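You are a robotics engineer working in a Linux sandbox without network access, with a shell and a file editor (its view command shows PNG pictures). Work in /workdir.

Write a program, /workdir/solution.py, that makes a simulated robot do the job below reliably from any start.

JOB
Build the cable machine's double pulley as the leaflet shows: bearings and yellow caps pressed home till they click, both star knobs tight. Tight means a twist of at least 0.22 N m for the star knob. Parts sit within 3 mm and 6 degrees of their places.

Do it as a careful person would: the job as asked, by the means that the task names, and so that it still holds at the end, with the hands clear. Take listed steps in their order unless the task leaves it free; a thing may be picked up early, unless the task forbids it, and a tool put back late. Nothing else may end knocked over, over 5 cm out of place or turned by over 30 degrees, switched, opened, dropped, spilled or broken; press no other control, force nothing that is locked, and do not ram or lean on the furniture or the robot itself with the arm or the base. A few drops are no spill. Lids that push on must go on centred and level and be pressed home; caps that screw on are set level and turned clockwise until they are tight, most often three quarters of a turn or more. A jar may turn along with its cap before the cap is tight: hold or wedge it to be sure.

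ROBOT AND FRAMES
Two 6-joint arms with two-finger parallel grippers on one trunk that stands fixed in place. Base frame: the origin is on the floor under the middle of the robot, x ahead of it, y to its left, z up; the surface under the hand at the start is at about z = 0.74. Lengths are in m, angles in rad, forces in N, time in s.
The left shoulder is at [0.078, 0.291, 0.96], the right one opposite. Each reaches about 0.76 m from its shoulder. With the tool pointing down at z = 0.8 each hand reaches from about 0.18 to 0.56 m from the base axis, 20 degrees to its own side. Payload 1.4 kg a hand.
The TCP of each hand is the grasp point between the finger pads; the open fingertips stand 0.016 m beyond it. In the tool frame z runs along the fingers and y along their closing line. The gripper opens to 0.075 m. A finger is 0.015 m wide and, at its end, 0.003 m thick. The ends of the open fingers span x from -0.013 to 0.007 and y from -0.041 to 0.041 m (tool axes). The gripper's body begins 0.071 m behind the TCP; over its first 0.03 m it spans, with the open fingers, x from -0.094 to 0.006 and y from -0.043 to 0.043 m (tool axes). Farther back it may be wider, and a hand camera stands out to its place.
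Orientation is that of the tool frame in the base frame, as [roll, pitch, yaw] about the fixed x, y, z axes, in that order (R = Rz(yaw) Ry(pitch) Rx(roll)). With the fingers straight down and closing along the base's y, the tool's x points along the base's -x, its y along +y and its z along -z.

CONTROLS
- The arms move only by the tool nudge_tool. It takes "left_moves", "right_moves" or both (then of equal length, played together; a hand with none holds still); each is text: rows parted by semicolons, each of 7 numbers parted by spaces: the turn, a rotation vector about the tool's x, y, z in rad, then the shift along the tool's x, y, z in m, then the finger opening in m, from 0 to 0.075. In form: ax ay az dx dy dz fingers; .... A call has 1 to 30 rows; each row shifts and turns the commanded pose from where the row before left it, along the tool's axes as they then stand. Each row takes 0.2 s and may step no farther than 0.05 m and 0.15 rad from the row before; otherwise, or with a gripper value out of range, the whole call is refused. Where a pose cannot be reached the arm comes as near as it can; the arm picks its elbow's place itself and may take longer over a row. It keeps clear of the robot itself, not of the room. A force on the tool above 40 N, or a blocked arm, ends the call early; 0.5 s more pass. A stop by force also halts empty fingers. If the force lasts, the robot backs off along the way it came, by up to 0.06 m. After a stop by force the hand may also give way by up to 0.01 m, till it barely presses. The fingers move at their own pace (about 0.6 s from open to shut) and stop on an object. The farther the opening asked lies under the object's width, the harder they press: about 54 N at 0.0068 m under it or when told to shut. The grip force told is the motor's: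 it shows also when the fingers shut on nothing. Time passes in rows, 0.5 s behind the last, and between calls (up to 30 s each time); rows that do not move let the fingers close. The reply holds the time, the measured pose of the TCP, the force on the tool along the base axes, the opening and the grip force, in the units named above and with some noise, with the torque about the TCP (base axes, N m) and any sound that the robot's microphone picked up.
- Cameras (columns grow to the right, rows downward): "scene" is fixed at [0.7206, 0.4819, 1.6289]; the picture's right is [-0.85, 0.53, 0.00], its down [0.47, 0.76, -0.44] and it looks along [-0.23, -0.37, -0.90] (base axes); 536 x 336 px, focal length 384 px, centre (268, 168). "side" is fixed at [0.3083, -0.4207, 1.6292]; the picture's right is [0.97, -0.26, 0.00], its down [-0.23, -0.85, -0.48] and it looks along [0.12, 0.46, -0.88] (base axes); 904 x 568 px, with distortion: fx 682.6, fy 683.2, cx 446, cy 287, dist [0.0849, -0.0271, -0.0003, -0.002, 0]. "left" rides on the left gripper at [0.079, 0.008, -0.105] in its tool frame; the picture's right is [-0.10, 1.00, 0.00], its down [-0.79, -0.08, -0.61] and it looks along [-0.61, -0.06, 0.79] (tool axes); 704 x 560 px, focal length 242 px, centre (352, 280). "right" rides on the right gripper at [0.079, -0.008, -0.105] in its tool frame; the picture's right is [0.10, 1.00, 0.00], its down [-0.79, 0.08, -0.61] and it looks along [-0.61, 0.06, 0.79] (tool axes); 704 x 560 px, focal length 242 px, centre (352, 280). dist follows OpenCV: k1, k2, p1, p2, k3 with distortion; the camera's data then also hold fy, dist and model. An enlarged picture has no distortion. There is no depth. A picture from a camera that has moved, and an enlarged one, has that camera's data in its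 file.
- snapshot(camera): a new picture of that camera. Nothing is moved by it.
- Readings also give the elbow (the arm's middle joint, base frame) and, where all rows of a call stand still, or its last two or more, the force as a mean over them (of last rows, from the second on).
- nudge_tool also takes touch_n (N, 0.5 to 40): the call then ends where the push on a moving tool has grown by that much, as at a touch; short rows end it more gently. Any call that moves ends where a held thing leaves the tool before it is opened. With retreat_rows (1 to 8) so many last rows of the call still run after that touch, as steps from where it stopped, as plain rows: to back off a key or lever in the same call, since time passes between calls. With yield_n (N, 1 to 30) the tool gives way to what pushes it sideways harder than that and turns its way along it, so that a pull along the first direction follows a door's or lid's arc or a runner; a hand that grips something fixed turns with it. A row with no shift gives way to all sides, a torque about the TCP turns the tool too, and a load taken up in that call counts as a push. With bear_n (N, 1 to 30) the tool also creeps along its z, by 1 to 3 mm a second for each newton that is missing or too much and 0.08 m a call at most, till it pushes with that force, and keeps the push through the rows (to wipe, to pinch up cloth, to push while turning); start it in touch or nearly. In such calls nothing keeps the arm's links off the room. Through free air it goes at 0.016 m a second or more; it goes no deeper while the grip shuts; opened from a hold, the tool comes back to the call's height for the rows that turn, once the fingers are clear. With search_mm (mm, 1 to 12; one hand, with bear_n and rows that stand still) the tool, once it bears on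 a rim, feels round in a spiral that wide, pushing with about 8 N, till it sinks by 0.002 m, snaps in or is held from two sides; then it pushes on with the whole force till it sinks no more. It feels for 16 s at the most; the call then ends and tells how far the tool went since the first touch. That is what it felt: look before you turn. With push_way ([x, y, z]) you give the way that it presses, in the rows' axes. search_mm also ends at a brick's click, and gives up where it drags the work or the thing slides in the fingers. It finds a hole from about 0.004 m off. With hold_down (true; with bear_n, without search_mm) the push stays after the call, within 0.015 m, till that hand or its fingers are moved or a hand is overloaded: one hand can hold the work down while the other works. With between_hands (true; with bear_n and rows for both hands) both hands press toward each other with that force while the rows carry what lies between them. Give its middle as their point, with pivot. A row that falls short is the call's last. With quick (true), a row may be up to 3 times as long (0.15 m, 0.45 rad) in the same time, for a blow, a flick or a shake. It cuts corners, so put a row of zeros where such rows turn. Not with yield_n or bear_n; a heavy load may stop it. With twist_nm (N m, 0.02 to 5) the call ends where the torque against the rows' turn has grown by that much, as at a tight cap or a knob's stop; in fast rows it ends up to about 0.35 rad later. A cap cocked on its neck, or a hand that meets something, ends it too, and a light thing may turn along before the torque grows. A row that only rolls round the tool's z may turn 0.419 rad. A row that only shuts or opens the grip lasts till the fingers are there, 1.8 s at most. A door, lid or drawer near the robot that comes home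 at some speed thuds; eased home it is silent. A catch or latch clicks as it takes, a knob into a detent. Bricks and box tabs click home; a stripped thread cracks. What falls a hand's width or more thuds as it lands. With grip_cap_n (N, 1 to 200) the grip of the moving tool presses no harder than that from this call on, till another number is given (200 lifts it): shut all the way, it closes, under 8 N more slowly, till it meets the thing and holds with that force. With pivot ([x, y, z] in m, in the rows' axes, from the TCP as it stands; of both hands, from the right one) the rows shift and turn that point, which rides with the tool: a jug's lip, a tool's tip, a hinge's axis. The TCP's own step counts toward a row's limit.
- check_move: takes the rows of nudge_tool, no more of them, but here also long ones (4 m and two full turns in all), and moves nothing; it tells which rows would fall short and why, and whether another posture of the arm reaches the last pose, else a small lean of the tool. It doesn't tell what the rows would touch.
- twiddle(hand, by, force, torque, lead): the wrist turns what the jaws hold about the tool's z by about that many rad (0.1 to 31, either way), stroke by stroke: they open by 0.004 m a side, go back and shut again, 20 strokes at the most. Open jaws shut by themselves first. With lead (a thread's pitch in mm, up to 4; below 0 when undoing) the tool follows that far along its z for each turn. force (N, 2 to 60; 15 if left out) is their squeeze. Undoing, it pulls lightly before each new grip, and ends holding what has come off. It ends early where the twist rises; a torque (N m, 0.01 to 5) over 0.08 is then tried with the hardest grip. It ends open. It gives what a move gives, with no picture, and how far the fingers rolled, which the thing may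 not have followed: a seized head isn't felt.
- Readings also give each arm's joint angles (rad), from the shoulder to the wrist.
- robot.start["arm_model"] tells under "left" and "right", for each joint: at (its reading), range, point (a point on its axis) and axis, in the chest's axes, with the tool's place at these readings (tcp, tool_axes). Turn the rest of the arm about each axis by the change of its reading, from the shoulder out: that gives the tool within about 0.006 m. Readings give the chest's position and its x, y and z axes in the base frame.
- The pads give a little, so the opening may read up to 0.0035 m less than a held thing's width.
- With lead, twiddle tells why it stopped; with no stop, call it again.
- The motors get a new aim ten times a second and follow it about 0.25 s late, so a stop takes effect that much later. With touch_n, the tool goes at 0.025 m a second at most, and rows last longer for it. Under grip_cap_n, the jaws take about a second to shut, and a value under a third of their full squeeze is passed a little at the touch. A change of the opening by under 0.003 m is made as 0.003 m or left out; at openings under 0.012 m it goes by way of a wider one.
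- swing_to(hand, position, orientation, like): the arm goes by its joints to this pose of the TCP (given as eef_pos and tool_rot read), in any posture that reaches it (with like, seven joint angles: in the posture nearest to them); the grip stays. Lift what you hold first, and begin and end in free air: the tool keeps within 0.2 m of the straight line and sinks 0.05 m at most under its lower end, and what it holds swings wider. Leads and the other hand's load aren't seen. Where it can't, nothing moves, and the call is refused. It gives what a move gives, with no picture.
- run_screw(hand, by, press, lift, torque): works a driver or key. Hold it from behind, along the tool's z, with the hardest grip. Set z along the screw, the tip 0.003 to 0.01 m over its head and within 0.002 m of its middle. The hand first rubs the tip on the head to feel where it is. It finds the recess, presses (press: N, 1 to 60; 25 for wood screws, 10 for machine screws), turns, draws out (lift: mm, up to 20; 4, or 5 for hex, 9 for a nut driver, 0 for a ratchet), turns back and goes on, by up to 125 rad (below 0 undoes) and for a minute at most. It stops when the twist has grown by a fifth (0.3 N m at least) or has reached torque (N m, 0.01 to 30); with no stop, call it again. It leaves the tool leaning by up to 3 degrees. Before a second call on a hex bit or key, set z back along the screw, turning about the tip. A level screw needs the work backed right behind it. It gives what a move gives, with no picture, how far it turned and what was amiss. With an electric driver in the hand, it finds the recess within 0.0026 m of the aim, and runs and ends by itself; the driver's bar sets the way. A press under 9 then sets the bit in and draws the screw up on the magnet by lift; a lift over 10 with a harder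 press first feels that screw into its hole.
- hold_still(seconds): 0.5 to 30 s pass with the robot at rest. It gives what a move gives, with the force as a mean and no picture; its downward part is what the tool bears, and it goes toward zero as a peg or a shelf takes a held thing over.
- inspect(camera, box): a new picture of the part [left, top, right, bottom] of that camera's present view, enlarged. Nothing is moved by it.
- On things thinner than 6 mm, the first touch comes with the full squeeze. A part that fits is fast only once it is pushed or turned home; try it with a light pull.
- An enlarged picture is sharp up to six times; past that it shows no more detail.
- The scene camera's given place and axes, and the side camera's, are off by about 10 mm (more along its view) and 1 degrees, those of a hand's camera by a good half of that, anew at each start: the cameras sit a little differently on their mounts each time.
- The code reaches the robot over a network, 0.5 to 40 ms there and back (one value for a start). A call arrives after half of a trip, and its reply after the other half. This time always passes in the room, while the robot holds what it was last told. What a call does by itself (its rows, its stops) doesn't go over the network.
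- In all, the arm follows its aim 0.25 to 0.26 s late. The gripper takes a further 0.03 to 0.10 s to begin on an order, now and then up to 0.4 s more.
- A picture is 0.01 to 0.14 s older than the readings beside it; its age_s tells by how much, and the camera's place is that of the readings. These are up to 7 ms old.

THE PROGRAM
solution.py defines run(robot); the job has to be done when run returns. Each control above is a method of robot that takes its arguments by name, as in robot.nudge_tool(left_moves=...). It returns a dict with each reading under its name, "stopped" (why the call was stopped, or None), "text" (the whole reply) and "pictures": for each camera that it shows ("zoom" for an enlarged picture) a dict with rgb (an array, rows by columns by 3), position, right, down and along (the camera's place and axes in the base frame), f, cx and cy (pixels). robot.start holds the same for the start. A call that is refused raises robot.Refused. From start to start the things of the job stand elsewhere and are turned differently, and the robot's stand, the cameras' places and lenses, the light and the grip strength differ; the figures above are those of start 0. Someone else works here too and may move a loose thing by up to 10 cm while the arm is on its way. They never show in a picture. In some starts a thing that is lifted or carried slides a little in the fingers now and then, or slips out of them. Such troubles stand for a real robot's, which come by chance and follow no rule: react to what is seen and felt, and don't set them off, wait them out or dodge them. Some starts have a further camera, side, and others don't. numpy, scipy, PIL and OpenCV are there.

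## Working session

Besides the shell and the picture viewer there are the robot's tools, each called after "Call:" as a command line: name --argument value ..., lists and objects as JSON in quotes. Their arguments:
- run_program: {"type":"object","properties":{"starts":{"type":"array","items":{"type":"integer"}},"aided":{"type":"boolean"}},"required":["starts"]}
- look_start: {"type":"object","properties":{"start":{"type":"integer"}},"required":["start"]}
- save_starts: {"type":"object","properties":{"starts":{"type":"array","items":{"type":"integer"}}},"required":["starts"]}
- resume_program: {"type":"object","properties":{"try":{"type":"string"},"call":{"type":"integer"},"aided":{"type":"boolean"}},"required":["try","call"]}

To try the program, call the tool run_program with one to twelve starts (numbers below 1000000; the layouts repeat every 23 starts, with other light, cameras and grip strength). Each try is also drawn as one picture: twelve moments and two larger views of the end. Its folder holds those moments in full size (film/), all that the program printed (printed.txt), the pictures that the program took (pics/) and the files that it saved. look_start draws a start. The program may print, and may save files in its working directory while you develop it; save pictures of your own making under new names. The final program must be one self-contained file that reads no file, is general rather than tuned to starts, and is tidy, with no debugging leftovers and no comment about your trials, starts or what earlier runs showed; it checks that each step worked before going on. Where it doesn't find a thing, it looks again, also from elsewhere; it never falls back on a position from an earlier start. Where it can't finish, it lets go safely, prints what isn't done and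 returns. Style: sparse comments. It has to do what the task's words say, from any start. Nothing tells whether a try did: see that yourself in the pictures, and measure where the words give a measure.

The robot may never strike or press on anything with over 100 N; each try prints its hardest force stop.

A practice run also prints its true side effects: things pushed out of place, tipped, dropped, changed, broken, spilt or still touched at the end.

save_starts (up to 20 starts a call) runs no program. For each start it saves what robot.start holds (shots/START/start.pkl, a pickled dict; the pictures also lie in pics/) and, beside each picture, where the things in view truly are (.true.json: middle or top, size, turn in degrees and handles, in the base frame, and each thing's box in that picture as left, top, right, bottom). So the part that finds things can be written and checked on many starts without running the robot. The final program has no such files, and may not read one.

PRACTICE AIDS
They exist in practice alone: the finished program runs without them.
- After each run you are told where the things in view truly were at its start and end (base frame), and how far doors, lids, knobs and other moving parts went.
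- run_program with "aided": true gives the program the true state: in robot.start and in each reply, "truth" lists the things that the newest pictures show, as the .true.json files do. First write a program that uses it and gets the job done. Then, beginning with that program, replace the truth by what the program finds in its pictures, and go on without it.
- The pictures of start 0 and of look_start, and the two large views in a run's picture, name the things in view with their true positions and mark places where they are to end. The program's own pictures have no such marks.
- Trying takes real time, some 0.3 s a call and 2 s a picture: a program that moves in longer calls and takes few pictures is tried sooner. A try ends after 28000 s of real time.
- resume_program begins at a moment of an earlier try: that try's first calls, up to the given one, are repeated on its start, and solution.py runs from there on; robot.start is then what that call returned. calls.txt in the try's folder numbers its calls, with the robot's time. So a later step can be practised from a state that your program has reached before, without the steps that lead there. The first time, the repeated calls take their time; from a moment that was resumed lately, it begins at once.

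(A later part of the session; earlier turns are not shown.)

```bash
cd /workdir/dev; cat p1_core.py; cat p4_table.py
```

```text
"""Builds the cable machine's double pulley with two soft arms and their hand cameras."""
from collections import Counter
from contextlib import suppress
from itertools import product

import cv2
import numpy as np
from scipy.spatial import cKDTree
from scipy.spatial.transform import Rotation

MM = 0.001
TABLE = 0.74
UP = np.array([0.0, 0.0, 1.0])


class Failed(Exception):
    """A step did not work."""


class Unseen(Failed):
    """A thing is not where it is looked for."""


class Lost(Failed):
    """A thing is not found from anywhere."""


class Displaced(Failed):
    """A thing is found so far from where it was that the grip has to be chosen anew."""


# ---------------------------------------------------------------- geometry

def rx(a):
    c, s = np.cos(a), np.sin(a)
    return np.array([[1, 0, 0], [0, c, -s], [0, s, c]])


def ry(a):
    c, s = np.cos(a), np.sin(a)
    return np.array([[c, 0, s], [0, 1, 0], [-s, 0, c]])


def rz(a):
    c, s = np.cos(a), np.sin(a)
    return np.array([[c, -s, 0], [s, c, 0], [0, 0, 1]])


def turn(w):
    return Rotation.from_rotvec(w).as_matrix()


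def rotvec(R):
    return Rotation.from_matrix(R).as_rotvec()


def pose(R=np.eye(3), p=(0, 0, 0)):
    T = np.eye(4)
    T[:3, :3], T[:3, 3] = R, p
    return T


def inv(T):
    return pose(T[:3, :3].T, -T[:3, :3].T @ T[:3, 3])


def apply(T, points):
    return np.asarray(points) @ T[:3, :3].T + T[:3, 3]


def shifted(T, by):
    return pose(T[:3, :3], T[:3, 3] + by)


def changed(T, d):
    """T turned about its own origin by d[:3] and shifted by d[3:]."""
    return pose(turn(d[:3]) @ T[:3, :3], T[:3, 3] + d[3:])


def change(T, since):
    return np.r_[rotvec(T[:3, :3] @ since[:3, :3].T), T[:3, 3] - since[:3, 3]]


def on_table(x, y, yaw=0.0, height=0.0):
    return pose(rz(yaw), (x, y, TABLE + height))


def heading(T):
    return np.arctan2(T[1, 0], T[0, 0])


def wrap(a, period=2 * np.pi):
    return (a + period / 2) % period - period / 2


def norm(v):
    return np.linalg.norm(v, axis=-1)


# ---------------------------------------------------------------- kinematics

SIGN = {'left': 1, 'right': -1}
SHOULDER = {side: np.array([0.06, 0.3 * s, 0.96]) for side, s in SIGN.items()}
DOWN = np.diag([-1.0, 1.0, -1.0])
Q_LOW = np.array([-2.2, -1.2, 0.42, -1.47, 0.2, -1.99])
Q_HIGH = np.array([2.2, 1.95, 2.9, 1.47, 2.94, 1.99])


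def chain(side, q):
    """The tool's pose, and a point and the direction of each joint axis."""
    s = SIGN[side]
    A = rz(-s * q[0])
    upper = SHOULDER[side] + A @ [0.02, 0, 0]
    elbow = upper + A @ ry(q[1]) @ [0, 0, 0.264]
    fore = elbow + A @ ry(q[1] + q[2] - np.pi / 2) @ [0.245, 0, 0.06]
    B = A @ ry(q[1] + q[2] + q[3] - np.pi)
    wrist = fore + B @ [0, 0, -0.074]
    C = B @ rx(s * (q[4] - np.pi / 2))
    R = C @ rz(s * q[5]) @ DOWN
    points = np.array([SHOULDER[side], upper, elbow, fore, wrist, wrist])
    axes = np.array([-s * UP, A[:, 1], A[:, 1], A[:, 1], s * B[:, 0], s * C[:, 2]])
    return pose(R, wrist + R @ [0.044, 0, 0.1663]), points, axes


def fk(side, q):
    return chain(side, q)[0]


def jacobian(side, q, point=(0, 0, 0)):
    """Turn and shift of a point of the tool for each joint."""
    T, points, axes = chain(side, q)
    return np.c_[axes, np.cross(axes, apply(T, point) - points)].T


def ik(side, T):
    s = SIGN[side]
    W = apply(T, [-0.044, 0, -0.1663]) - SHOULDER[side]
    azimuth = np.arctan2(W[1], W[0])
    M = rz(-azimuth) @ T[:3, :3] @ DOWN
    pitch = np.arctan2(M[0, 2], M[2, 2])
    r = np.hypot(W[0], W[1]) - 0.02 + 0.074 * np.sin(pitch)
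    z = W[2] + 0.074 * np.cos(pitch)
    a, b = 0.264, np.hypot(0.245, 0.06)
    cosine = (r * r + z * z - a * a - b * b) / (2 * a * b)
    if abs(cosine) > 1:
        return None
    bend = np.arccos(cosine)
    upper = np.arctan2(r, z) - np.arctan2(b * np.sin(bend), a + b * cosine)
    elbow = bend + np.arctan2(0.06, 0.245)
    return np.array([-s * azimuth, upper, elbow, pitch - upper - elbow + np.pi,
                     np.pi / 2 - s * np.arcsin(np.clip(M[1, 2], -1, 1)), s * np.arctan2(M[1, 0], M[1, 1])])


def gravity_load(side, q):
    """Rough torque of the arm's own weight on each joint."""
    T, points, axes = chain(side, q)
    masses = ((1.2, (points[1] + points[2]) / 2, 2), (0.9, (points[2] + points[3]) / 2, 3),
              (0.45, points[3], 3), (0.8, apply(T, [-0.04, 0, -0.12]), 6))
    load = np.zeros(6)
    for mass, at, n in masses:
        lever = at - points[:n]
        load[:n] += 9.81 * mass * (axes[:n, 1] * lever[:, 0] - axes[:n, 0] * lever[:, 1])
    return load


def facing(yaw, tilt, roll=0.0):
    """Tool axes: fingers down, their tips swung toward yaw by tilt, closing across it."""
    return rz(yaw) @ rx(roll) @ ry(-tilt) @ DOWN


def bearing_from(side, p):
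    return np.arctan2(p[1] - SHOULDER[side][1], p[0] - SHOULDER[side][0])


def nominal_mount(side):
    s = SIGN[side]
    return pose(rz(0.098 * s) @ ry(-0.6587) @ rz(np.pi / 2), (0.0792, 0.0077 * s, -0.105))


# ---------------------------------------------------------------- the hand's shape

TIP = np.array([0.006, 0.0, 0.016])


def hand_distance(P, opening):
    """Lower bound of the distance from points (tool axes) to fingers and gripper body."""
    x, y, back = P[..., 0], np.abs(P[..., 1]), TIP[2] - P[..., 2]
    out = y - opening / 2
    thick = np.minimum(0.003 + np.maximum(0.16 * back, 0.42 * (back - 0.0135)), 0.024)
    finger = np.maximum.reduce([-back, back - 0.09, x - 0.0065, (-0.0045 - 0.86 * back - x) * 0.76,
                                -out, (out - thick) * 0.92])
    body = np.maximum.reduce([0.087 - back, back - 0.26, x - 0.0065, -0.094 - x, y - 0.046])
    return np.minimum(finger, body)


# ---------------------------------------------------------------- things

def column(r, z0, z1, x=0.0):
    a = np.linspace(0, 2 * np.pi, max(10, int(r * 1200)), endpoint=False)
    return np.array([[x + r * np.cos(t), r * np.sin(t), z] for t in a for z in np.linspace(z1, z0, 2 + int((z1 - z0) / 0.007))])


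def sheet(z):
    return np.array([[x * HALF_LENGTH, y * HALF_WIDTH, z] for x in np.linspace(-1, 1, 32) for y in np.linspace(-1, 1, 5)])


def squares(radius, step):
    a = np.arange(-radius, radius + step / 2, step)
    return np.array([[x, y, 0] for x in a for y in a])


class Kind:
    """A kind of part: its edge model, its number, its size in mm, where it is gripped and its weight in N."""

    def __init__(self, name, shape, count, radius, height, grip_height, width=None, weight=0.0, points=None):
        self.name, self.shape, self.count, self.weight = name, shape, count, weight
        self.radius, self.height = radius * MM, height * MM
        self.grip_height, self.width = grip_height * MM, (width or 2 * radius) * MM
        self.points = column(self.radius, 0, self.height) if points is None else points
        self.solids = shape(UP)[1]

    def poses(self, T):
        """T and the turns of it that may fit better."""
        return turned(T, 0.53, 0.13) if self is KNOB else turned(T, 0.1, 0.03) if self in SLABS else [T]


SPACER = Kind('spacer', spacer_shape, 4, 9.5, 8, 0)
SHEAVE = Kind('sheave', sheave_shape, 2, 29, 18, 0, weight=0.5)
BEARING = Kind('bearing', bearing_shape, 2, 15, 9, 0, weight=0.3)
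SLEEVE = Kind('sleeve', sleeve_shape, 3, 8, 35, 22)
KNOB = Kind('star knob', knob_shape, 2, 19.8, 24, 12.5, 39, 0.3)
CAP = Kind('cap', cap_shape, 3, 7.45, 13.5, 2)
COVER = Kind('cover plate', cover_shape, 1, 96, 5, 0, 56, 3.9, sheet(5 * MM))
PLATE = Kind('axle plate', plate_shape, 1, 96, 60, 36, 8, 4.4, np.vstack(
    [sheet(PLATE_TOP)] + [column(5 * MM, 0, AXLE_TOP, x) for x in AXLES] + [column(4 * MM, 0, POST_TOP, x) for x in POSTS]))
FALLEN = Kind('fallen axle plate', fallen_shape, 1, 96, 60, 36, 8, 4.4, PLATE.points)
SLABS = COVER, PLATE, FALLEN
LEAFLET = Kind('leaflet', leaflet_shape, 1, 210, 259, 0, points=np.array(
    [up * LEAFLET_TOP + [0, y, 0] for up in np.linspace(0, 1, 21) for y in np.linspace(-0.21, 0.21, 29)]))
BLOCKS = Kind('blocks', cover_shape, 1, 96, 14, 0, points=sheet(14 * MM))

# The leaflet's steps: the part, its post, and the height of its underside when it is home.
STEPS = [(kind, x, seat * MM) for kind, posts, seat in (
    (SPACER, AXLES, 4), (SHEAVE, AXLES, 12), (BEARING, AXLES, 21), (SPACER, AXLES, 30), (SLEEVE, POSTS, 4),
    (COVER, (0.0,), 39), (KNOB, AXLES, 44), (CAP, POSTS, 44)) for x in posts]


class Thing:
    def __init__(self, kind, T, propped=False):
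        self.kind, self.T, self.propped, self.confirmed = kind, T, propped, False

    def points(self):
        return apply(self.T, self.kind.points)

    def on_side(self):
        """On which of its sides it lies: 1, -1, or 0 for neither."""
        return np.sign(self.T[2, 1]) * (self.T[2, 2] < 0.5)


def rolled(T, angle):
    """A plate's flat pose T, tipped up about one of its long edges."""
    edge = pose(p=(0, -np.sign(angle) * HALF_WIDTH, 0))
    return T @ edge @ pose(rx(angle)) @ inv(edge)


def assembly(mounted, hiding=()):
    """The axle plate's shape with the parts on it; those on top add their edges, the hiding ones never."""
    def shape(eye):
        edges, solids = plate_shape(eye)
        for part in (*mounted, *hiding):
            back = inv(part.T)
            solids += [lambda P, margin, back=back, contains=contains: contains(apply(back, P), margin)
                       for contains in part.kind.solids]
            if part in mounted and part.kind in (COVER, KNOB, CAP):
                own = part.kind.shape(apply(back, eye))[0]
                E = np.vstack(own[:-len(AXLES + POSTS)]) if part.kind is COVER else np.vstack(own)[::4]
                edges.append(np.c_[apply(part.T, E[:, :3]), E[:, 3:6] @ back[:3, :3], E[:, 6:9] @ back[:3, :3], E[:, 9:]])
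        return edges, solids
    return shape


LENS = np.array([0.084, 0.0, -0.111])
HULL = np.array([LENS, TIP, *product((-0.094, -0.044, 0.006), (-0.046, 0.046), (-0.071, -0.12, -0.17)),
                 *product((-0.044, 0.006), (-0.046, 0.046), (-0.03,))])
HEEL = np.array([[-0.094, y, -0.071] for y in (-0.046, 0.046)])


def off_deck(P):
    """How far a place on the table is from the robot's deck."""
    return np.maximum(P[..., 0] - 0.17, np.abs(P[..., 1]) - 0.43)


def deck_room(T):
    """Room between the hand and the zone round the robot's deck that it keeps out of."""
    P = apply(T, HULL)
    out = np.c_[P[:, 0] - 0.17, np.abs(P[:, 1]) - 0.43, P[:, 2] - 0.86]
    return np.min(norm(np.maximum(out, 0)) + np.minimum(out.max(1), 0) - 0.028 * (np.arange(len(P)) == 0)) - 0.014


def clearance(T, opening, obstacles):
    """Room between the hand with its camera and the obstacle points, the deck and, for its rear, the table."""
    P = apply(inv(T), obstacles[norm(obstacles - T[:3, 3]) < 0.3])
    return min(hand_distance(P, opening).min(initial=1), norm(P - LENS).min(initial=1) - 0.028, deck_room(T),
               apply(T, LENS)[2] - TABLE - 0.02, apply(T, HULL[2:])[:, 2].min() - TABLE - 0.008)


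def motor_room(side, q, obstacles):
    """Room round the motor that stands out from the wrist."""
    _, points, axes = chain(side, q)
    return norm(obstacles - points[4] - 0.07 * SIGN[side] * axes[4]).min(initial=1) - 0.048


def strain(q):
    """The cost of working with the elbow nearly straight."""
    return 3 * max(0.0, 1.0 - q[2])


def gripping(point, yaw, tilt, reach_in=None):
    """The tool pose with the fingers' low corner level with a point and their pads beside it."""
    R, back = facing(yaw, tilt), max(0.0, -np.sin(tilt))
    reach_in = 0.0048 * np.cos(2 * tilt) + 0.012 * back if reach_in is None else reach_in
    return pose(R, point - rz(yaw) @ [reach_in, 0, -0.017 * back] - R @ TIP)


class Grasp:
    """A way to grip a thing; yaw counts from the thing's own heading."""
    reach_in = None

    def __init__(self, arm, thing, yaw, tilt):
        self.arm, self.thing, self.yaw, self.tilt = arm, thing, yaw, tilt
        kind = thing.kind
        self.by_holes = kind is COVER and abs(np.sin(yaw)) > 0.7
        self.width, self.height = (0.0713, 0.001) if self.by_holes else (kind.width, kind.grip_height - 0.005 * thing.propped)
        if kind is SHEAVE and tilt > 0.7:
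            self.height = 0.005
        self.over = kind.height - self.height + 0.007
        self.gape = min(OPEN, self.width + 0.012)

    def tool(self, lift=0.0, T=None):
        T = self.thing.T if T is None else T
        return gripping(T[:3, 3] + UP * (self.height + lift), heading(T) + self.yaw, self.tilt, self.reach_in)

    def landing(self):
        """The grasp when the thing is put down: off its blocks, a flat hand has to rise for its camera to clear the table."""
        return Grasp(self.arm, self.thing, self.yaw, self.tilt - 0.11) if self.thing.propped and self.tilt > 0.8 else self

    def set_down(self, T):
        """The pose in which the thing is let go so as to rest at T."""
        return self.landing().tool(0, T) @ inv(self.tool(0, T)) @ T

    def short(self):
        """How far the fingertips still are above their place."""
        return apply(self.arm.tool(), TIP)[2] - apply(self.tool(), TIP)[2]

    def cost(self, obstacles, T=None, least_bend=0.0):
        """How awkward this grip is with the thing at T; infinite where it cannot be made."""
        low, high = self.tool(0, T), self.tool(0.035, T)
        q = self.arm.solve(low, 0.05)
        if q is None or q[2] < least_bend or self.arm.solve(high, 0.02) is None:
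            return np.inf
        room = min(clearance(low, self.width, obstacles), clearance(low, self.gape, obstacles),
                   clearance(high, self.gape, obstacles), motor_room(self.arm.side, q, obstacles))
        if room < 0.003:
            return np.inf
        return 0.4 * abs(q[5]) + abs(self.tilt - 0.35) + 150 * max(0.0, 0.013 - room) + strain(q)


class Hook(Grasp):
    """The corner of the shut fingertips, set into the cover's middle hole."""
    reach_in = 0.001

    def __init__(self, arm, thing, yaw, tilt):
        super().__init__(arm, thing, yaw, tilt)
        self.width, self.gape, self.height = 0.0, 0.0, COVER.height - MM


class Righting(Grasp):
    """A grip that follows the lean of the fallen axle plate; where that lies on its side, it is taken by its upper edge."""

    def __init__(self, arm, thing, yaw, tilt):
        super().__init__(arm, thing, yaw, tilt)
        self.side = thing.on_side()
        if self.side:
            self.width, self.height, self.over, self.gape = PLATE_TOP, 0.012, 0.024, 0.024

    def tool(self, lift=0.0, T=None):
        T = self.thing.T if T is None else self.set_down(T)
        upright = pose(rx(-self.side * np.pi / 2), abs(self.side) * PLATE_TOP / 2 * UP)
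        return T @ upright @ gripping(UP * (self.height + lift), self.yaw, self.tilt)

    def set_down(self, T):
        return rolled(T, 0.85 * self.side)


# How far a part on the table may seem turned and shifted to a camera that is well or roughly known.
RESTING = [0.008, 0.008, 0.3, 0.02, 0.02, 0.006]
ROUGH = [0.02, 0.02, 0.3, 0.03, 0.03, 0.02]


def locate(view, shape, poses, shifts, step, sigma):
    """The best fit of a shape among these poses and their shifts, which lie a step apart."""
    scores = np.array([view.search(shape, T, shifts, step) for T in poses])
    i, j = np.unravel_index(scores.argmax(), scores.shape)
    return view.fit(shape, shifted(poses[i], shifts[j]), sigma, [2.5 * step, 0.0012, 0.0006, 0.0004])


def turned(T, span, step):
    """T turned about the upright through it, in steps up to a span either way."""
    return [changed(T, np.r_[0, 0, k * step, 0, 0, 0]) for k in range(-int(span / step), int(span / step) + 1)]


# ---------------------------------------------------------------- finding things

class Ground:
    """A view laid flat on the table, with the places that have the table's tint."""
    CELL, LEVEL = 0.002, 0.008
    X, Y = np.arange(-0.1, 1.0, CELL), np.arange(-1.0, 1.0, CELL)
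    # How each kind stands out (in brightness, redness, yellowness), by how much at least, at what height, and its bore.
    LOOKS = {SHEAVE: ((-1, 0, -1), 0.1, 0.012, 0.016), SLEEVE: ((0, -1, -1), 0.15, 0.019, 0),
             CAP: ((0, 0, 1), 0.1, 0.008, 0), KNOB: ((-1, 0, -1), 0.1, 0.018, 0),
             BEARING: ((0, 2, -1), 0.08, 0.009, 0.007), SPACER: ((1, 0, -0.5), 0.05, 0.008, 0.0055)}

    def __init__(self, view):
        self.view = view
        x, y = np.meshgrid(self.X, self.Y, indexing='ij')
        self.cells = np.dstack([x, y, np.full_like(x, TABLE + self.LEVEL)])
        r, g, b = cv2.split(np.log(sample(cv2.GaussianBlur(view.rgb, (0, 0), 1), view.project(self.cells)) + np.float32(8)))
        self.colour = cv2.merge([(r + g + b) / 3, r - g, g - b])
        shown = view.shows(self.cells) & (norm(self.cells - view.T[:3, 3]) < 2.2 * (view.T[2, 3] - TABLE))
        self.near = np.min([norm(self.cells[..., :2] - at[:2]) for at in SHOULDER.values()], axis=0) < 0.76
        self.near &= off_deck(self.cells) > 0.01
        middle = self.colour[shown & self.near]
        warmth = middle[:, 1] + middle[:, 2]
        self.tint = np.median(middle[warmth > np.percentile(warmth, 80) - 0.08], axis=0)
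        self.colour = (self.colour - self.tint) * shown[..., None]
        self.top = shown & (norm(self.colour[..., 1:]) < 0.1) & (self.colour[..., 0] > -1)

    @classmethod
    def cell(cls, P):
        return tuple(np.clip(np.round((P[..., k] - axis[0]) / cls.CELL).astype(int), 0, len(axis) - 1)
                     for k, axis in enumerate((cls.X, cls.Y)))

    def response(self, look, distance, reach, sectors=1):
        """How well a patch, given by the distance from its edge, stands out from the table on nearly all sides."""
        a = np.arange(-int(reach / self.CELL), int(reach / self.CELL) + 1) * self.CELL
        x, y = np.meshgrid(a, a, indexing='ij')
        d, sector = distance(x, y), (np.arctan2(y, x) + 4) // (2 * np.pi / sectors) % sectors

        def mean(image, where):
            return cv2.filter2D(np.float32(image), -1, np.float32(where / where.sum()))

        image, on_top = self.colour @ np.float32(look), mean(self.top, (d > 0.008) & (d < 0.024)) > 0.35
        contrast = [mean(image, (d < 0) & (sector == k)) - mean(image, (d > 0.002) & (d < 0.01) & (sector == k))
                    for k in range(sectors)]
        return np.sort(contrast, axis=0)[sectors // 6] * (on_top & self.near)

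    def best_spots(self, response, least, radius, known):
        """The peaks of a response, strongest first, that no known thing accounts for."""
        size = 2 * int(radius / self.CELL) + 1
        peaks = (response >= cv2.dilate(response, np.ones((size, size), np.uint8))) & (response > least)
        return sorted(map(tuple, np.argwhere(peaks & ~self.taken(known, 2))), key=lambda spot: -response[spot])

    def taken(self, things, border):
        """The cells that show these things."""
        mask = np.zeros(self.top.shape, np.uint8)
        for thing in things:
            image = np.array([self.view.along_ray(p, self.LEVEL) for p in thing.points()])
            hull = cv2.convexHull(np.int32(self.cell(image)).T[:, ::-1].copy())
            cv2.fillConvexPoly(mask, hull, 1)
            cv2.polylines(mask, [hull], True, 1, 2 * border + 1)
        return mask > 0

    def slabs(self, shape, height, red_height, known, like=0.0, rolls=(0.0,)):
        """Good fits of a plate's shape at the red patches, with headings near a given one."""
        def slab_at(yaw):
            c, s = np.cos(yaw), np.sin(yaw)
            return lambda x, y: np.maximum(np.abs(c * x + s * y) - HALF_LENGTH, np.abs(c * y - s * x) - HALF_WIDTH)

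        yaws, matches = like + np.radians(np.arange(-90, 90, 6)), []
        responses = np.array([self.response((0, 1, 0), slab_at(yaw), 0.125) for yaw in yaws])
        sigma = [0.1, 0.1] + ROUGH[2:] if any(rolls) else ROUGH
        for spot, roll in product(self.best_spots(responses.max(0), 0.1, 0.03, known)[:4], rolls):
            yaw, rise = yaws[responses[:, spot[0], spot[1]].argmax()], HALF_WIDTH * abs(np.sin(roll))
            T = on_table(*self.view.along_ray(self.cells[spot], red_height + rise)[:2], yaw, height + rise) @ pose(rx(roll))
            match = locate(self.view, shape, turned(T, 0.11, 0.025), squares(0.026, 0.002), 0.002, sigma)
            log('   slab', f1(match.T[:2, 3]), 'r %.2f q %.2f n %d' % (responses.max(0)[spot], match.quality, match.count))
            if match.quality > 0.45 and match.count > 60:
                matches.append(match)
        return matches

    def leaflet(self, cover):
        """The leaflet, which stands behind the cover."""
        yaw = heading(cover.T) + np.pi / 2
        yaw += np.pi * (rz(yaw)[:2, 0] @ cover.T[:2, 3] < 0)
        poses = turned(on_table(*cover.T[:2, 3], yaw) @ pose(p=(0.12, 0, 0)), 0.3, 0.02)
        shifts = np.array([[x, y, 0] for x in np.arange(-0.12, 0.14, 0.004) for y in np.arange(-0.28, 0.28, 0.004)]) @ rz(yaw).T
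        match = locate(self.view, leaflet_shape, poses, shifts, 0.004, [0.03, 0.03, 0.1, 0.02, 0.02, 0.008])
        log('   leaflet', f1(change(match.T, cover.T)), 'q %.2f n %d' % (match.quality, match.count))
        return [Thing(LEAFLET, match.T)] if match.quality > 0.7 else []

    def small_things(self, counts, known, least_quality):
        """So many small parts of each kind at the most, besides the known things."""
        found = []
        for kind, (look, least, height, bore) in self.LOOKS.items():
            if not counts.get(kind):
                continue
            middle, matches = (kind.radius + (bore or -kind.radius)) / 2, []
            response = self.response(look, lambda x, y: np.abs(np.hypot(x, y) - middle) + middle - kind.radius,
                                     kind.radius + 0.025, 6)
            for spot in self.best_spots(response, least, kind.radius + 0.004, known + found)[:counts[kind] + 10]:
                poses = kind.poses(on_table(*self.view.along_ray(self.cells[spot], height)[:2]))
                match = locate(self.view, kind.shape, poses, squares(0.006 + 0.3 * kind.height, 0.001), 0.001, RESTING)
                if match.quality > 0.4: log('   cand', kind.name, f1(match.T[:2, 3]), 'r %.2f q %.2f n %d' % (response[spot], match.quality, match.count))
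                if match.quality > least_quality and match.count > 35:
                    T = self.view.level(match.T if kind is KNOB else pose(p=match.T[:3, 3]))
                    matches.append((match.quality + min(0.6, response[spot]), Thing(kind, T)))
            for score, thing in sorted(matches, key=lambda entry: -entry[0]):
                alike = [other for other in known + found if other.kind is kind]
                if (score > 0.8 and sum(other.kind is kind for other in found) < counts[kind]
                        and all(norm(other.T[:2, 3] - thing.T[:2, 3]) > (0.015 if other in found else 0.03) for other in alike)):
                    found.append(thing)
        return found
```

```bash
cd /workdir/dev; sed -n 1,480p p5_job.py
```

```text
# ---------------------------------------------------------------- the job

WORK_TILTS = np.radians([20, 16, 24, 27])
FAR_TILTS = np.radians([20, 24, 28, 30, 32, 34, 36, 38.5, 41, 44, 46, 47.5, 49, 51, 54, 57, 10, 0, -10, -20, -27, -32, -36])
LEANS = [np.zeros(6)] + [0.08 * np.r_[np.cos(a), np.sin(a), 0, 0, 0, 0] for a in np.arange(6) * np.pi / 3]
TIGHT, PITCH, LOBE = 0.38, 1.5 * MM, np.pi / 3


class Job:
    def __init__(self, robot):
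        self.robot = robot
        self.calibration = Calibration()
        self.arms = [Arm(robot, side, self.calibration) for side in SIGN]
        self.scene, self.scene_checked = told_pose(robot.start['pictures']['scene']), False
        self.plate, self.plate_under_way, self.last_update = None, False, {}
        self.table_top = np.zeros((len(Ground.X), len(Ground.Y)), bool)
        self.loose, self.fixtures, self.misses = [], [], []
        # The finished parts and the one that is on its post but not yet home, in the plate's axes.
        self.mounted, self.fresh = [], []
        self.threading, self.clicks = False, 0
        self.setbacks, self.random = Counter(), np.random.default_rng(0)

    def whim(self):
        """A random cost that makes a step be tried in other ways after it has failed."""
        return self.random.uniform(0, min(1.0, 0.4 * self.setbacks[len(self.mounted)]))

    # ------------------------------------------------------------ moving about

    def stack(self):
        """The axle plate and the parts on it."""
        if not self.plate:
            return []
        return [self.plate] + [Thing(part.kind, self.plate.T @ part.T) for part in self.mounted + self.fresh]

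    def covered(self):
        return any(part.kind is COVER for part in self.mounted + self.fresh)

    def obstacles(self, *but):
        return np.vstack([thing.points() for thing in self.stack() + self.loose + self.fixtures if thing not in but])

    def safe_height(self, arm):
        """The height of the fingertips at which they and their load pass over everything."""
        top = max([thing.points()[:, 2].max() for thing in self.stack() + self.loose if thing is not arm.load],
                  default=TABLE + 0.06)
        return top + 0.022 + (arm.load.kind.grip_height + 0.005 * arm.load.kind.weight if arm.load else 0.003)

    @staticmethod
    def raised(arm, T, height):
        """T lifted till the fingertips are at a height, and drawn in as far as the arm's reach asks."""
        T = shifted(T, UP * max(0.0, height - apply(T, TIP)[2]))
        inward = rz(bearing_from(arm.side, T[:3, 3])) @ [-0.005, 0, 0]
        for k in range(20):
            if arm.solve(shifted(T, k * inward), 0.01) is not None:
                return shifted(T, k * inward)
        return T

    def lift(self, arm):
        height = self.safe_height(arm)
        for allowed, extra in ((0.004, 0.0), (0.008, 0.008)):
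            if apply(arm.tool(), TIP)[2] < height - allowed:
                arm.follow(arm.straight(self.raised(arm, arm.tool(), height + extra), 0.01), free=False)

    def travel(self, arm, T, opening=None):
        """Up, across and down to T, with the other arm out of the way."""
        for other in self.arms:
            if other is not arm:
                self.park(other)
        self.cross(arm, T, opening)

    def cross(self, arm, T, opening=None):
        self.lift(arm)
        if not arm.load or not arm.aim_known:
            arm.swing(arm.rest(arm.q))
        height = self.safe_height(arm)
        end = self.raised(arm, T, height)
        a, b = arm.q, arm.need(end)
        n = int(2 + max(norm(end[:3, 3] - arm.tool()[:3, 3]) / 0.025, np.abs(b - a).max() / 0.09))
        path = []
        for s in np.linspace(0, 1, n + 1)[1:]:
            q = a + (b - a) * (s - 0.6 * np.sin(2 * np.pi * s) / (2 * np.pi))
            via = self.raised(arm, arm.tool(q), height)
            for _ in range(20):
                if s < 1 and deck_room(via) < 0:
                    via = shifted(via, [0.005, 0, 0])
            lifted = arm.solve(via)
            path.append(q if lifted is None else lifted)
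        if norm(change(T, end)) > 0.001:
            path += [path[-1]] + arm.straight(T, 0.012, end)
        arm.follow(path, opening)

    @staticmethod
    def lookout(arm, azimuth=0.9):
        """A pose high over the table; as a rule, out to the arm's own side."""
        azimuth *= SIGN[arm.side]
        return pose(facing(azimuth, 0.2), SHOULDER[arm.side] + rz(azimuth) @ [0.3, 0, 0.04])

    def parked(self, arm):
        return norm(arm.tool()[:3, 3] - self.lookout(arm)[:3, 3]) < 0.05

    def usable_arms(self):
        """The arms that are calibrated, or can be on the axle plate."""
        return [arm for arm in self.arms if arm.calibrated or self.plate]

    def nearest_arm(self, thing):
        return min(self.usable_arms(), key=lambda arm: norm(thing.T[:3, 3] - SHOULDER[arm.side]) - 0.1 * arm.calibrated)

    def park(self, arm):
        if not self.parked(arm):
            self.cross(arm, self.lookout(arm))

    # ------------------------------------------------------------ looking

    @staticmethod
    def view(arm, at, zoom):
        view = arm.look(at, zoom)
        if arm.load:
            view.screens.append((arm.tool() @ arm.in_hand, arm.load.kind.solids))
        return view

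    def screen(self):
        """The axle plate with its finished parts, as something that hides other things."""
        return self.plate.T, assembly(self.mounted)(UP)[1]

    def see_fingers(self, arm):
        for _ in range(3):
            view = arm.look(apply(arm.tool(), [0, 0, 0.004]), 2.2)
            view.T, view.hand = self.calibration.mount(arm.side), None
            shape = finger_shape(arm.width)
            shifts = np.vstack([squares(0.021, 0.0015) + depth * UP for depth in np.arange(-0.03, 0.031, 0.003)])
            shifts = shifts @ view.T[:3, :3].T
            start = pose(p=shifts[view.search(shape, pose(), shifts, 0.0015).argmax()])
            match = view.fit(shape, start, [0.01] * 3 + [0.006] * 3, [0.004, 0.002, 0.001, 0.0005])
            if match.quality > 0.7:
                return self.calibration.see_fingers(arm.side, view, match)
            arm.follow(arm.straight(shifted(arm.tool(), [0.02, -0.04 * SIGN[arm.side], 0]), 0.02))
        raise Failed(f'the {arm.side} fingers are not seen')

    def see_plate(self, arm, at=None, zoom=2.2, doubt=0.0):
        """Measures the axle plate as this arm sees it now."""
        view = self.view(arm, apply(self.plate.T, [0, 0, 0.02]) if at is None else at, zoom)
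        shape, step = assembly(self.mounted, self.fresh), 0.002 + 0.02 * doubt
        shifts = np.vstack([squares(0.02 + doubt, step) + 0.012 * k * UP for k in range(-int(45 * doubt), int(45 * doubt) + 1)])

        def fit(T, reaches):
            sigma = [0.006 + doubt] * 2 + [0.1] + [0.02] * 2 + [0.004 + 0.2 * doubt]
            return view.fit(shape, T, sigma, reaches, on_table(*T[:2, 3], heading(T)), 0.5 * MM if self.covered() else 0.2 * MM)

        match = fit(self.plate.T, [0.003, 0.0015, 0.0006])
        leans = LEANS if doubt > 0.03 else LEANS[:1]
        for guess in leans + [np.r_[0, 0, 0.05 * k * way, 0, 0, 0] for k in range(1, 7) for way in (-1, 1)]:
            if match.quality < (0.63 if guess[2] else 0.7):
                T = changed(on_table(*self.plate.T[:2, 3], heading(self.plate.T)), guess)
                T = shifted(T, shifts[view.search(shape, T, shifts, step).argmax()])
                others = [fit(changed(T, lean), [0.008, 0.005, 0.003, 0.0015, 0.0006]) for lean in leans]
                match = max(match, *others, key=Match.merit)
        moved = change(match.T, self.plate.T)
        if norm(moved[3:]) > 0.001:
            match = fit(match.T, [0.001, 0.0006])
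        log('plate', arm.side, 'q %.2f n %d' % (match.quality, match.count), f1(change(match.T, self.plate.T)))
        surprise = norm(moved[3:]) > 0.008 + doubt or abs(moved[2]) > 0.05 + doubt
        sure = match.quality > (0.65 if arm.calibrated else 0.57)
        credible = arm.calibrated and match.quality > (0.6 if surprise else 0.38 if self.covered() else 0.45)
        if not (sure or credible) or match.count < 30:
            raise Unseen('the axle plate is not seen')
        self.plate.T = match.T
        moved = change(match.T, self.calibration.plate())
        if norm(moved[3:5]) > 0.004 + doubt or abs(moved[2]) > 0.025 + doubt:
            self.calibration.plate_moved(match.T, 0.03, 0.1)
        if sure and arm.weight < 2 and np.abs(arm.q - self.last_update.get(arm.side, 9)).max() > 0.06:
            self.last_update[arm.side] = arm.q
            self.calibration.see_plate(arm.side, arm.q, view, match)
            correction = self.calibration.camera(arm.side, arm.q) @ inv(view.T)
            self.plate.T, view.T = correction @ match.T, correction @ view.T
            view.screens, view.hand = [(correction @ T, solids) for T, solids in view.screens], (arm.tool(), arm.width)
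        return view

    def calibrate(self, arm):
        """Looks at the axle plate: the first time from several postures, and at the fingers too."""
        doubt, seen, looks = 0.05, 0, 1 if arm.calibrated else 4
        for reach, z, swing, tilt in ((0.3, 0.97, 0, 0.3), (0.42, 0.89, -0.7, 0.25), (0.4, 0.89, 0.7, 0.1), (0.46, 0.87, 0, 0.35),
                                      (0.36, 0.93, 0.35, 0.5), (0.48, 0.92, -0.35, 0.55), (0.33, 0.92, -0.3, 0.1)):
            way = self.plate.T[:3, 3] - SHOULDER[arm.side]
            azimuth, reach = np.arctan2(way[1], way[0]), min(reach, max(0.3, norm(way[:2]) - 0.02))
            beside = norm(way[:2]) - reach
            swing *= np.clip(1.3 - 3 * beside, 0.3, 1)
            x, y, _ = SHOULDER[arm.side] + rz(azimuth) @ [reach, 0, 0]
            T = pose(facing(azimuth + swing, tilt + np.clip(beside - 0.1, 0, 0.3)), (x, y, z))
            if arm.solve(T, 0.03) is None or deck_room(T) < 0.003:
                continue
            self.travel(arm, T, OPEN)
            if not (arm.calibrated or seen):
                self.see_fingers(arm)
            distance = norm(self.plate.T[:3, 3] - self.calibration.camera(arm.side, arm.q)[:3, 3])
            try:
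                self.see_plate(arm, None, np.clip(8 * distance, 1.5, 4), doubt)
            except Unseen:
                continue
            doubt, seen = 0.02, seen + 1
            if seen == looks:
                break
        if seen < looks / 2:
            raise Unseen(f'the {arm.side} camera does not find the axle plate')
        arm.calibrated = True

    def see_thing(self, arm, thing, radius, zoom):
        """Measures a loose part near where it is believed to be."""
        kind = thing.kind
        view = self.view(arm, apply(thing.T, [0, 0, kind.height / 2]), zoom)
        if self.plate:
            view.screens.append(self.screen())
        step, sigma = 0.002 if kind.radius > 0.02 else 0.001, [0.04] * 2 + RESTING[2:] if kind in SLABS else RESTING

        def around(radius):
            shifts = squares(radius, step)
            for apart in [(other.T - thing.T)[:3, 3] for other in self.loose if other.kind is kind and other is not thing]:
                shifts = shifts[shifts @ apart <= 0.6 * apart @ apart]
            return shifts

        match = locate(view, kind.shape, kind.poses(thing.T), around(radius), step, sigma)
        if match.quality < 0.8:
            across = squares(0.012, step) @ view.T[:3, :3].T
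            match = max(match, locate(view, kind.shape, kind.poses(thing.T), across, step, sigma), key=Match.merit)
        guesses = [(rise, LEANS[0]) for rise in ((-0.007, 0.007, -0.014, 0.014) if kind in SLABS else (-0.005, 0.005, -0.01))]
        # A plate may have come to rest with an end or a side on another part.
        for rise, lean in guesses + [(0.008, k * lean) for k in (1, 2.5) for lean in LEANS[1:] if kind in SLABS]:
            if match.quality < (0.68 if lean.any() else 0.75):
                T = changed(pose(thing.T[:3, :3], view.along_ray(thing.T[:3, 3], thing.T[2, 3] - TABLE + rise)), lean)
                other = locate(view, kind.shape, kind.poses(T), around(radius + abs(rise)), step, sigma)
                match = max(match, other, key=Match.merit)
        if match.quality < 0.55:
            leaning = view.fit(kind.shape, match.T, [0.2, 0.2] + RESTING[2:], [0.003, 0.0015, 0.0006, 0.0004])
            match = max(match, leaning, key=Match.merit)
        log('thing', kind.name, 'q %.2f n %d' % (match.quality, match.count), f1(change(match.T, thing.T)), f1(match.T[:3, 3]))
        if match.quality < 0.55:
            if not thing.confirmed:
                self.misses.append(thing)
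            raise Unseen(f'the {kind.name} is not where it was')
        thing.confirmed = True
        sight = match.T[:3, 3] - view.T[:3, 3]
        if sight[2] < -0.9 * norm(sight) and kind not in SLABS:
            # From straight above, the picture does not tell the height.
            match.T = view.level(match.T)
        thing.T = match.T if kind in (*SLABS, KNOB) else match.T @ pose(rz(heading(thing.T) - heading(match.T)))

    def look_closely(self, thing):
        arm, place = self.nearest_arm(thing), thing.T[:3, 3]
        if not arm.calibrated:
            self.calibrate(arm)
        self.travel(arm, self.raised(arm, gripping(place, bearing_from(arm.side, place), 0.7), TABLE + 0.09), OPEN)
        self.see_thing(arm, thing, 0.03, 1.6 if thing.kind in SLABS else 3)

    @staticmethod
    def see_load(arm, doubt=0.0):
        """Measures how the part lies in the fingers, in which it may have slid or pivoted."""
        kind, tool = arm.load.kind, arm.tool()
        if not arm.holds():
            raise Failed(f'the {kind.name} has left the fingers')
        T = tool @ arm.in_hand
        view = arm.look(apply(T, [0, 0, kind.height / 2]), np.clip(0.11 / (kind.radius + 0.3 * kind.height + 0.006), 1.5, 6))
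        sigma = [0.03, 0.03, 0.1, 0.003, 0.003, 0.003]
        match = view.fit(kind.shape, T, sigma, [0.002, 0.001, 0.0005, 0.0003])
        pads, shifts = tool @ pose(p=[0, 0, 0.012]), squares(0.008, 0.001)[:, [0, 2, 1]] @ tool[:3, :3].T
        for pivot in (0, 0.15, -0.15, 0.3, -0.3):
            if match.quality < 0.65:
                other = locate(view, kind.shape, kind.poses(pads @ pose(ry(pivot)) @ inv(pads) @ T), shifts, 0.001, sigma)
                if other.merit() > match.merit() * (1.15 if pivot else 1):
                    match = other
        log('load', kind.name, 'q %.2f n %d' % (match.quality, match.count), f1(change(inv(tool) @ match.T, arm.in_hand)), 'w %.1f' % (arm.width * 1e3))
        if match.quality < 0.5:
            raise Failed(f'the {kind.name} is not seen in the hand')
        # A picture tells little about depth, so the part is taken to move along the line of sight only as it moves across it.
        before, after = (apply(at, [0, 0, kind.height / 2]) for at in (T, match.T))
        sight = (before - view.T[:3, 3]) / norm(before - view.T[:3, 3])
        along = (after - before) @ sight
        allowed = doubt + 2 * max(0.0, norm(after - before - along * sight) - 0.45 * MM)
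        arm.in_hand = inv(tool) @ shifted(match.T, sight * (np.clip(along, -allowed, allowed) - along))

    def see_post(self, view, x):
        """The top of a post in the plate's axes."""
        view.screens.append((self.plate.T, self.screen()[1][len(PLATE.solids):]))
        match = view.fit(post_shape(x), self.plate.T, [1e-4] * 3 + [5e-4, 5e-4, 1e-4], [0.001, 0.0005])
        offset = apply(inv(self.plate.T), match.T[:3, 3]) * [1, 1, 0] * (match.quality > 0.6 and match.count > 25)
        log('post', 'q %.2f n %d' % (match.quality, match.count), f1(offset))
        return offset + [x, 0, AXLE_TOP if x in AXLES else POST_TOP]

    def see_mounted(self, arm, kind, x, seat):
        """How far above its seat the part on a post is, or None where it is not there."""
        expected = self.fresh or self.missing()[kind]
        self.fresh = self.fresh or [Thing(kind, pose(p=(x, 0, seat)))]
        T = self.plate.T @ self.fresh[0].T
        distance = norm(T[:3, 3] - self.calibration.camera(arm.side, arm.q)[:3, 3])
        view = self.see_plate(arm, apply(self.plate.T, [x, 0, 0.035]), 1.5 if kind is COVER else np.clip(13 * distance, 1.5, 2.4))
        view.screens.append(self.screen())
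        T = self.plate.T @ pose(self.fresh[0].T[:3, :3], (x, 0, seat))

        def search(highest):
            shifts = np.arange(-0.001, highest, 0.001)[:, None, None] * UP + squares(0.001, 0.001)
            return locate(view, kind.shape, kind.poses(T), shifts.reshape(-1, 3), 0.001, [0.02, 0.02, 0.3, 0.003, 0.003, 0.005])

        match = max(search(AXLE_TOP - seat), search(0.0025), key=lambda match: match.quality)
        place, eye = apply(inv(self.plate.T), [match.T[:3, 3], view.T[:3, 3]]) - [x, 0, seat]
        ray = (place - eye) / norm(place - eye)
        place -= ray * (place[:2] @ ray[:2]) / (ray[:2] @ ray[:2] + 0.03)
        log('mounted', kind.name, 'q %.2f n %d' % (match.quality, match.count), f1(place), f1(match.T[:3, 2]))
        if match.quality < (0.29 if expected else 0.42) or norm(place[:2]) > 0.0025 or place[2] < -0.003:
            self.fresh = []
            return None
        self.fresh = [Thing(kind, pose(rz(heading(inv(self.plate.T) @ match.T) * (kind is KNOB)), (x, 0, seat + place[2])))]
        return place[2]

    def height_on_post(self, arm, kind, x, seat):
        proud = self.see_mounted(arm, kind, x, seat)
        if proud is None:
            raise Failed(f'the {kind.name} is not on its post')
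        return proud

    # ------------------------------------------------------------ finding the parts

    def scene_view(self):
        for arm in self.arms:
            self.park(arm)
        return panorama(self.robot, 'scene', self.scene, 3)

    def hand_views(self):
        """The hand cameras' views from high up, the most promising first."""
        middle = np.mean([thing.T[:3, 3] for thing in self.stack()[:1] + self.loose] or [[0.5, 0, TABLE]], axis=0)
        lookouts = [(arm, self.lookout(arm, azimuth)) for arm in self.arms for azimuth in (-0.6, 0.1, 0.8, 1.5)]
        lookouts.sort(key=lambda lookout: norm(apply(lookout[1], [-0.15, 0, 0.2]) - middle))
        for arm, T in lookouts[:5]:
            if self.plate and not arm.calibrated:
                with suppress(Unseen):
                    self.calibrate(arm)
            self.travel(arm, T, OPEN)
            view = panorama(self.robot, arm.side, self.calibration.camera(arm.side, arm.q), 2)
            view.hand = arm.tool(), arm.width
            yield view

    def find_plate(self, view):
        """Looks closely at each place where the axle plate may be; gives the match that has proved right."""
        known = self.plate
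        matches = Ground(view).slabs(assembly(self.mounted, self.fresh), 0, COVER_SEAT if self.covered() else PLATE_TOP,
                                     self.fixtures, heading(known.T) if known else 0)
        if not self.covered():
            matches = [match for match in matches
                       if view.fit(cover_shape, match.T, ROUGH, [0.003, 0.001, 0.0005]).quality < match.quality + 0.08]
        matches.sort(key=lambda match: (norm(match.T[:3, 3] - known.T[:3, 3]) if known else 0) - match.quality)
        for match in matches + ([Match(known.T)] if known and not view.hand else []):
            self.plate = Thing(PLATE, view.level(match.T))
            self.calibration.plate_moved(self.plate.T, 0.03, 0.1)
            with suppress(Unseen):
                self.calibrate(self.nearest_arm(self.plate))
                return match
        self.plate = known
        return None

    def grounds(self):
        """Finds the axle plate, then yields views of the table; the scene camera's is first once its pose is checked."""
        scene = self.scene_view()
        match = self.find_plate(scene)
        if not match and not any(self.find_plate(view) for view in self.hand_views()):
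            raise Lost('the axle plate is not found')
        if match and match.quality > 0.55 and not self.scene_checked:
            self.scene = scene.T = self.calibration.plate() @ inv(match.T) @ scene.T
            log('scene', f1(change(self.calibration.plate(), match.T)))
            self.scene_checked = True
            self.table_top |= Ground(View(self.robot.start['pictures']['scene'], self.scene)).top
        if self.scene_checked:
            yield Ground(scene)
        yield from map(Ground, self.hand_views())
        if not self.scene_checked:
            yield Ground(scene)

    def find_cover(self, ground):
        """Finds the cover, which lies on its blocks or, away from them, on the table."""
        matches = ground.slabs(cover_shape, BLOCKS.height, BLOCKS.height + COVER.height, self.stack())
        if matches:
            T = ground.view.level(max(matches, key=lambda match: match.quality).T, BLOCKS.height)
            propped = all(norm((thing.T - T)[:2, 3]) < 0.045 for thing in self.fixtures if thing.kind is BLOCKS)
            self.loose.append(Thing(COVER, T if propped else ground.view.level(T), propped))
            self.fixtures = self.fixtures or ground.leaflet(self.loose[-1])

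    def missing(self):
        """How many parts of each kind are neither on their posts nor found on the table."""
        needed = Counter(kind for kind, _, _ in STEPS[len(self.mounted + self.fresh):])
        return needed - Counter(thing.kind for thing in self.loose)

    def find_small_things(self, ground, least_quality):
        leaflet = [thing for thing in self.fixtures if thing.kind is LEAFLET]
        self.loose += ground.small_things(self.missing(), self.stack() + self.loose + leaflet + self.misses, least_quality)

    def survey(self):
        """Finds the axle plate and the parts that are still to be mounted; faint ones count only where no view is better."""
        earlier, self.loose, grounds = self.loose, [], []
        for ground in self.grounds():
            grounds.append(ground)
            if self.missing()[COVER]:
                self.find_cover(ground)
            self.find_small_things(ground, 0.51)
            if ground.view.shows(self.plate.T[:3, 3]):
                self.table_top |= ground.top | ground.taken(self.stack() + self.loose, 7)
            log('SURVEY', len(grounds) - 1, {k.name: n for k, n in self.missing().items()})
            if not self.missing():
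                break
        else:
            for ground in grounds:
                self.find_small_things(ground, 0.42)
            log('SURVEY faint', {k.name: n for k, n in self.missing().items()})
            self.misses = []
        # A thing that has not moved may have been measured from close by.
        for thing in self.loose:
            for old in earlier:
                if old.kind is thing.kind and norm((old.T - thing.T)[:2, 3]) < min(0.02, 1.5 * thing.kind.radius):
                    thing.T[:2, 3] = old.T[:2, 3]

    # ------------------------------------------------------------ picking up and putting down

    def grasps(self, arm, thing, tilts, for_mounting=False, ignoring=None):
        """Ways to grip a thing, as (cost, grasp), the best first."""
        kind = thing.kind
        obstacles = self.obstacles(thing, ignoring, *(other for other in self.fixtures if other.kind is BLOCKS and kind is COVER))
        yaws = np.radians(np.arange(0, 360, 180 if thing.on_side() else {KNOB: 60, COVER: 180 if for_mounting else 90}.get(kind, 15)))
        if kind in (PLATE, FALLEN) and not thing.on_side():
            obstacles = np.vstack([obstacles, apply(thing.T, kind.points[norm(kind.points[:, :2]) > 0.01])])
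        options = [(Righting if kind is FALLEN else Grasp)(arm, thing, yaw, tilt) for tilt in tilts for yaw in yaws]
        costs = [grasp.cost(obstacles, least_bend=0.75 * for_mounting) + grasp.by_holes + self.whim() for grasp in options]
        return [(costs[i], options[i]) for i in np.argsort(costs) if np.isfinite(costs[i])]

    def reach_for(self, grasp):
        """Brings the fingers just over a thing and measures it on the way."""
        arm, thing, kind = grasp.arm, grasp.thing, grasp.thing.kind
        log('PICK', kind.name, arm.side, 'yaw %.0f tilt %.0f' % (np.degrees(wrap(grasp.yaw + heading(thing.T))), np.degrees(grasp.tilt)), f1(thing.T[:3, 3]))

        def measure(radius, zoom):
            if kind is PLATE:
                self.see_plate(arm)
            else:
                self.see_thing(arm, thing, radius, zoom)

        def well_above():
            return self.raised(arm, grasp.tool(grasp.over + 0.025), TABLE + 0.07)

        def approach():
            arm.follow(arm.straight(self.raised(arm, grasp.tool(grasp.over), 0)))

        if not arm.calibrated:
            self.calibrate(arm)
        zoom = np.clip(0.075 / (kind.radius + 0.3 * kind.height + 0.006), 1.4, 5)
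        self.travel(arm, well_above(), grasp.gape)
        before = thing.T
        measure(0.03, min(zoom, 3.0))
        if norm((thing.T - before)[:2, 3]) > 0.018:
            raise Displaced(f'the {kind.name} has been moved')
        for _ in range(3):
            before = thing.T
            approach()
            try:
                measure(0.004, zoom)
            except Unseen:
                # Another part may hide it from the low camera.
                arm.follow(arm.straight(well_above()))
                measure(0.004, zoom)
                approach()
            if norm((thing.T - before)[:3, 3]) < 0.004:
                break

    def pick(self, grasp):
        thing, kind = grasp.thing, grasp.thing.kind
        self.reach_for(grasp)
        if grasp.by_holes:
            self.grip_by_holes(grasp)
        else:
            self.straddle(grasp)
            self.grip(grasp)
        if kind is not PLATE:
            self.loose.remove(thing)
        if kind is COVER and not any(other.kind is BLOCKS for other in self.fixtures):
            self.fixtures.append(Thing(BLOCKS, on_table(*thing.T[:2, 3], heading(thing.T))))
```

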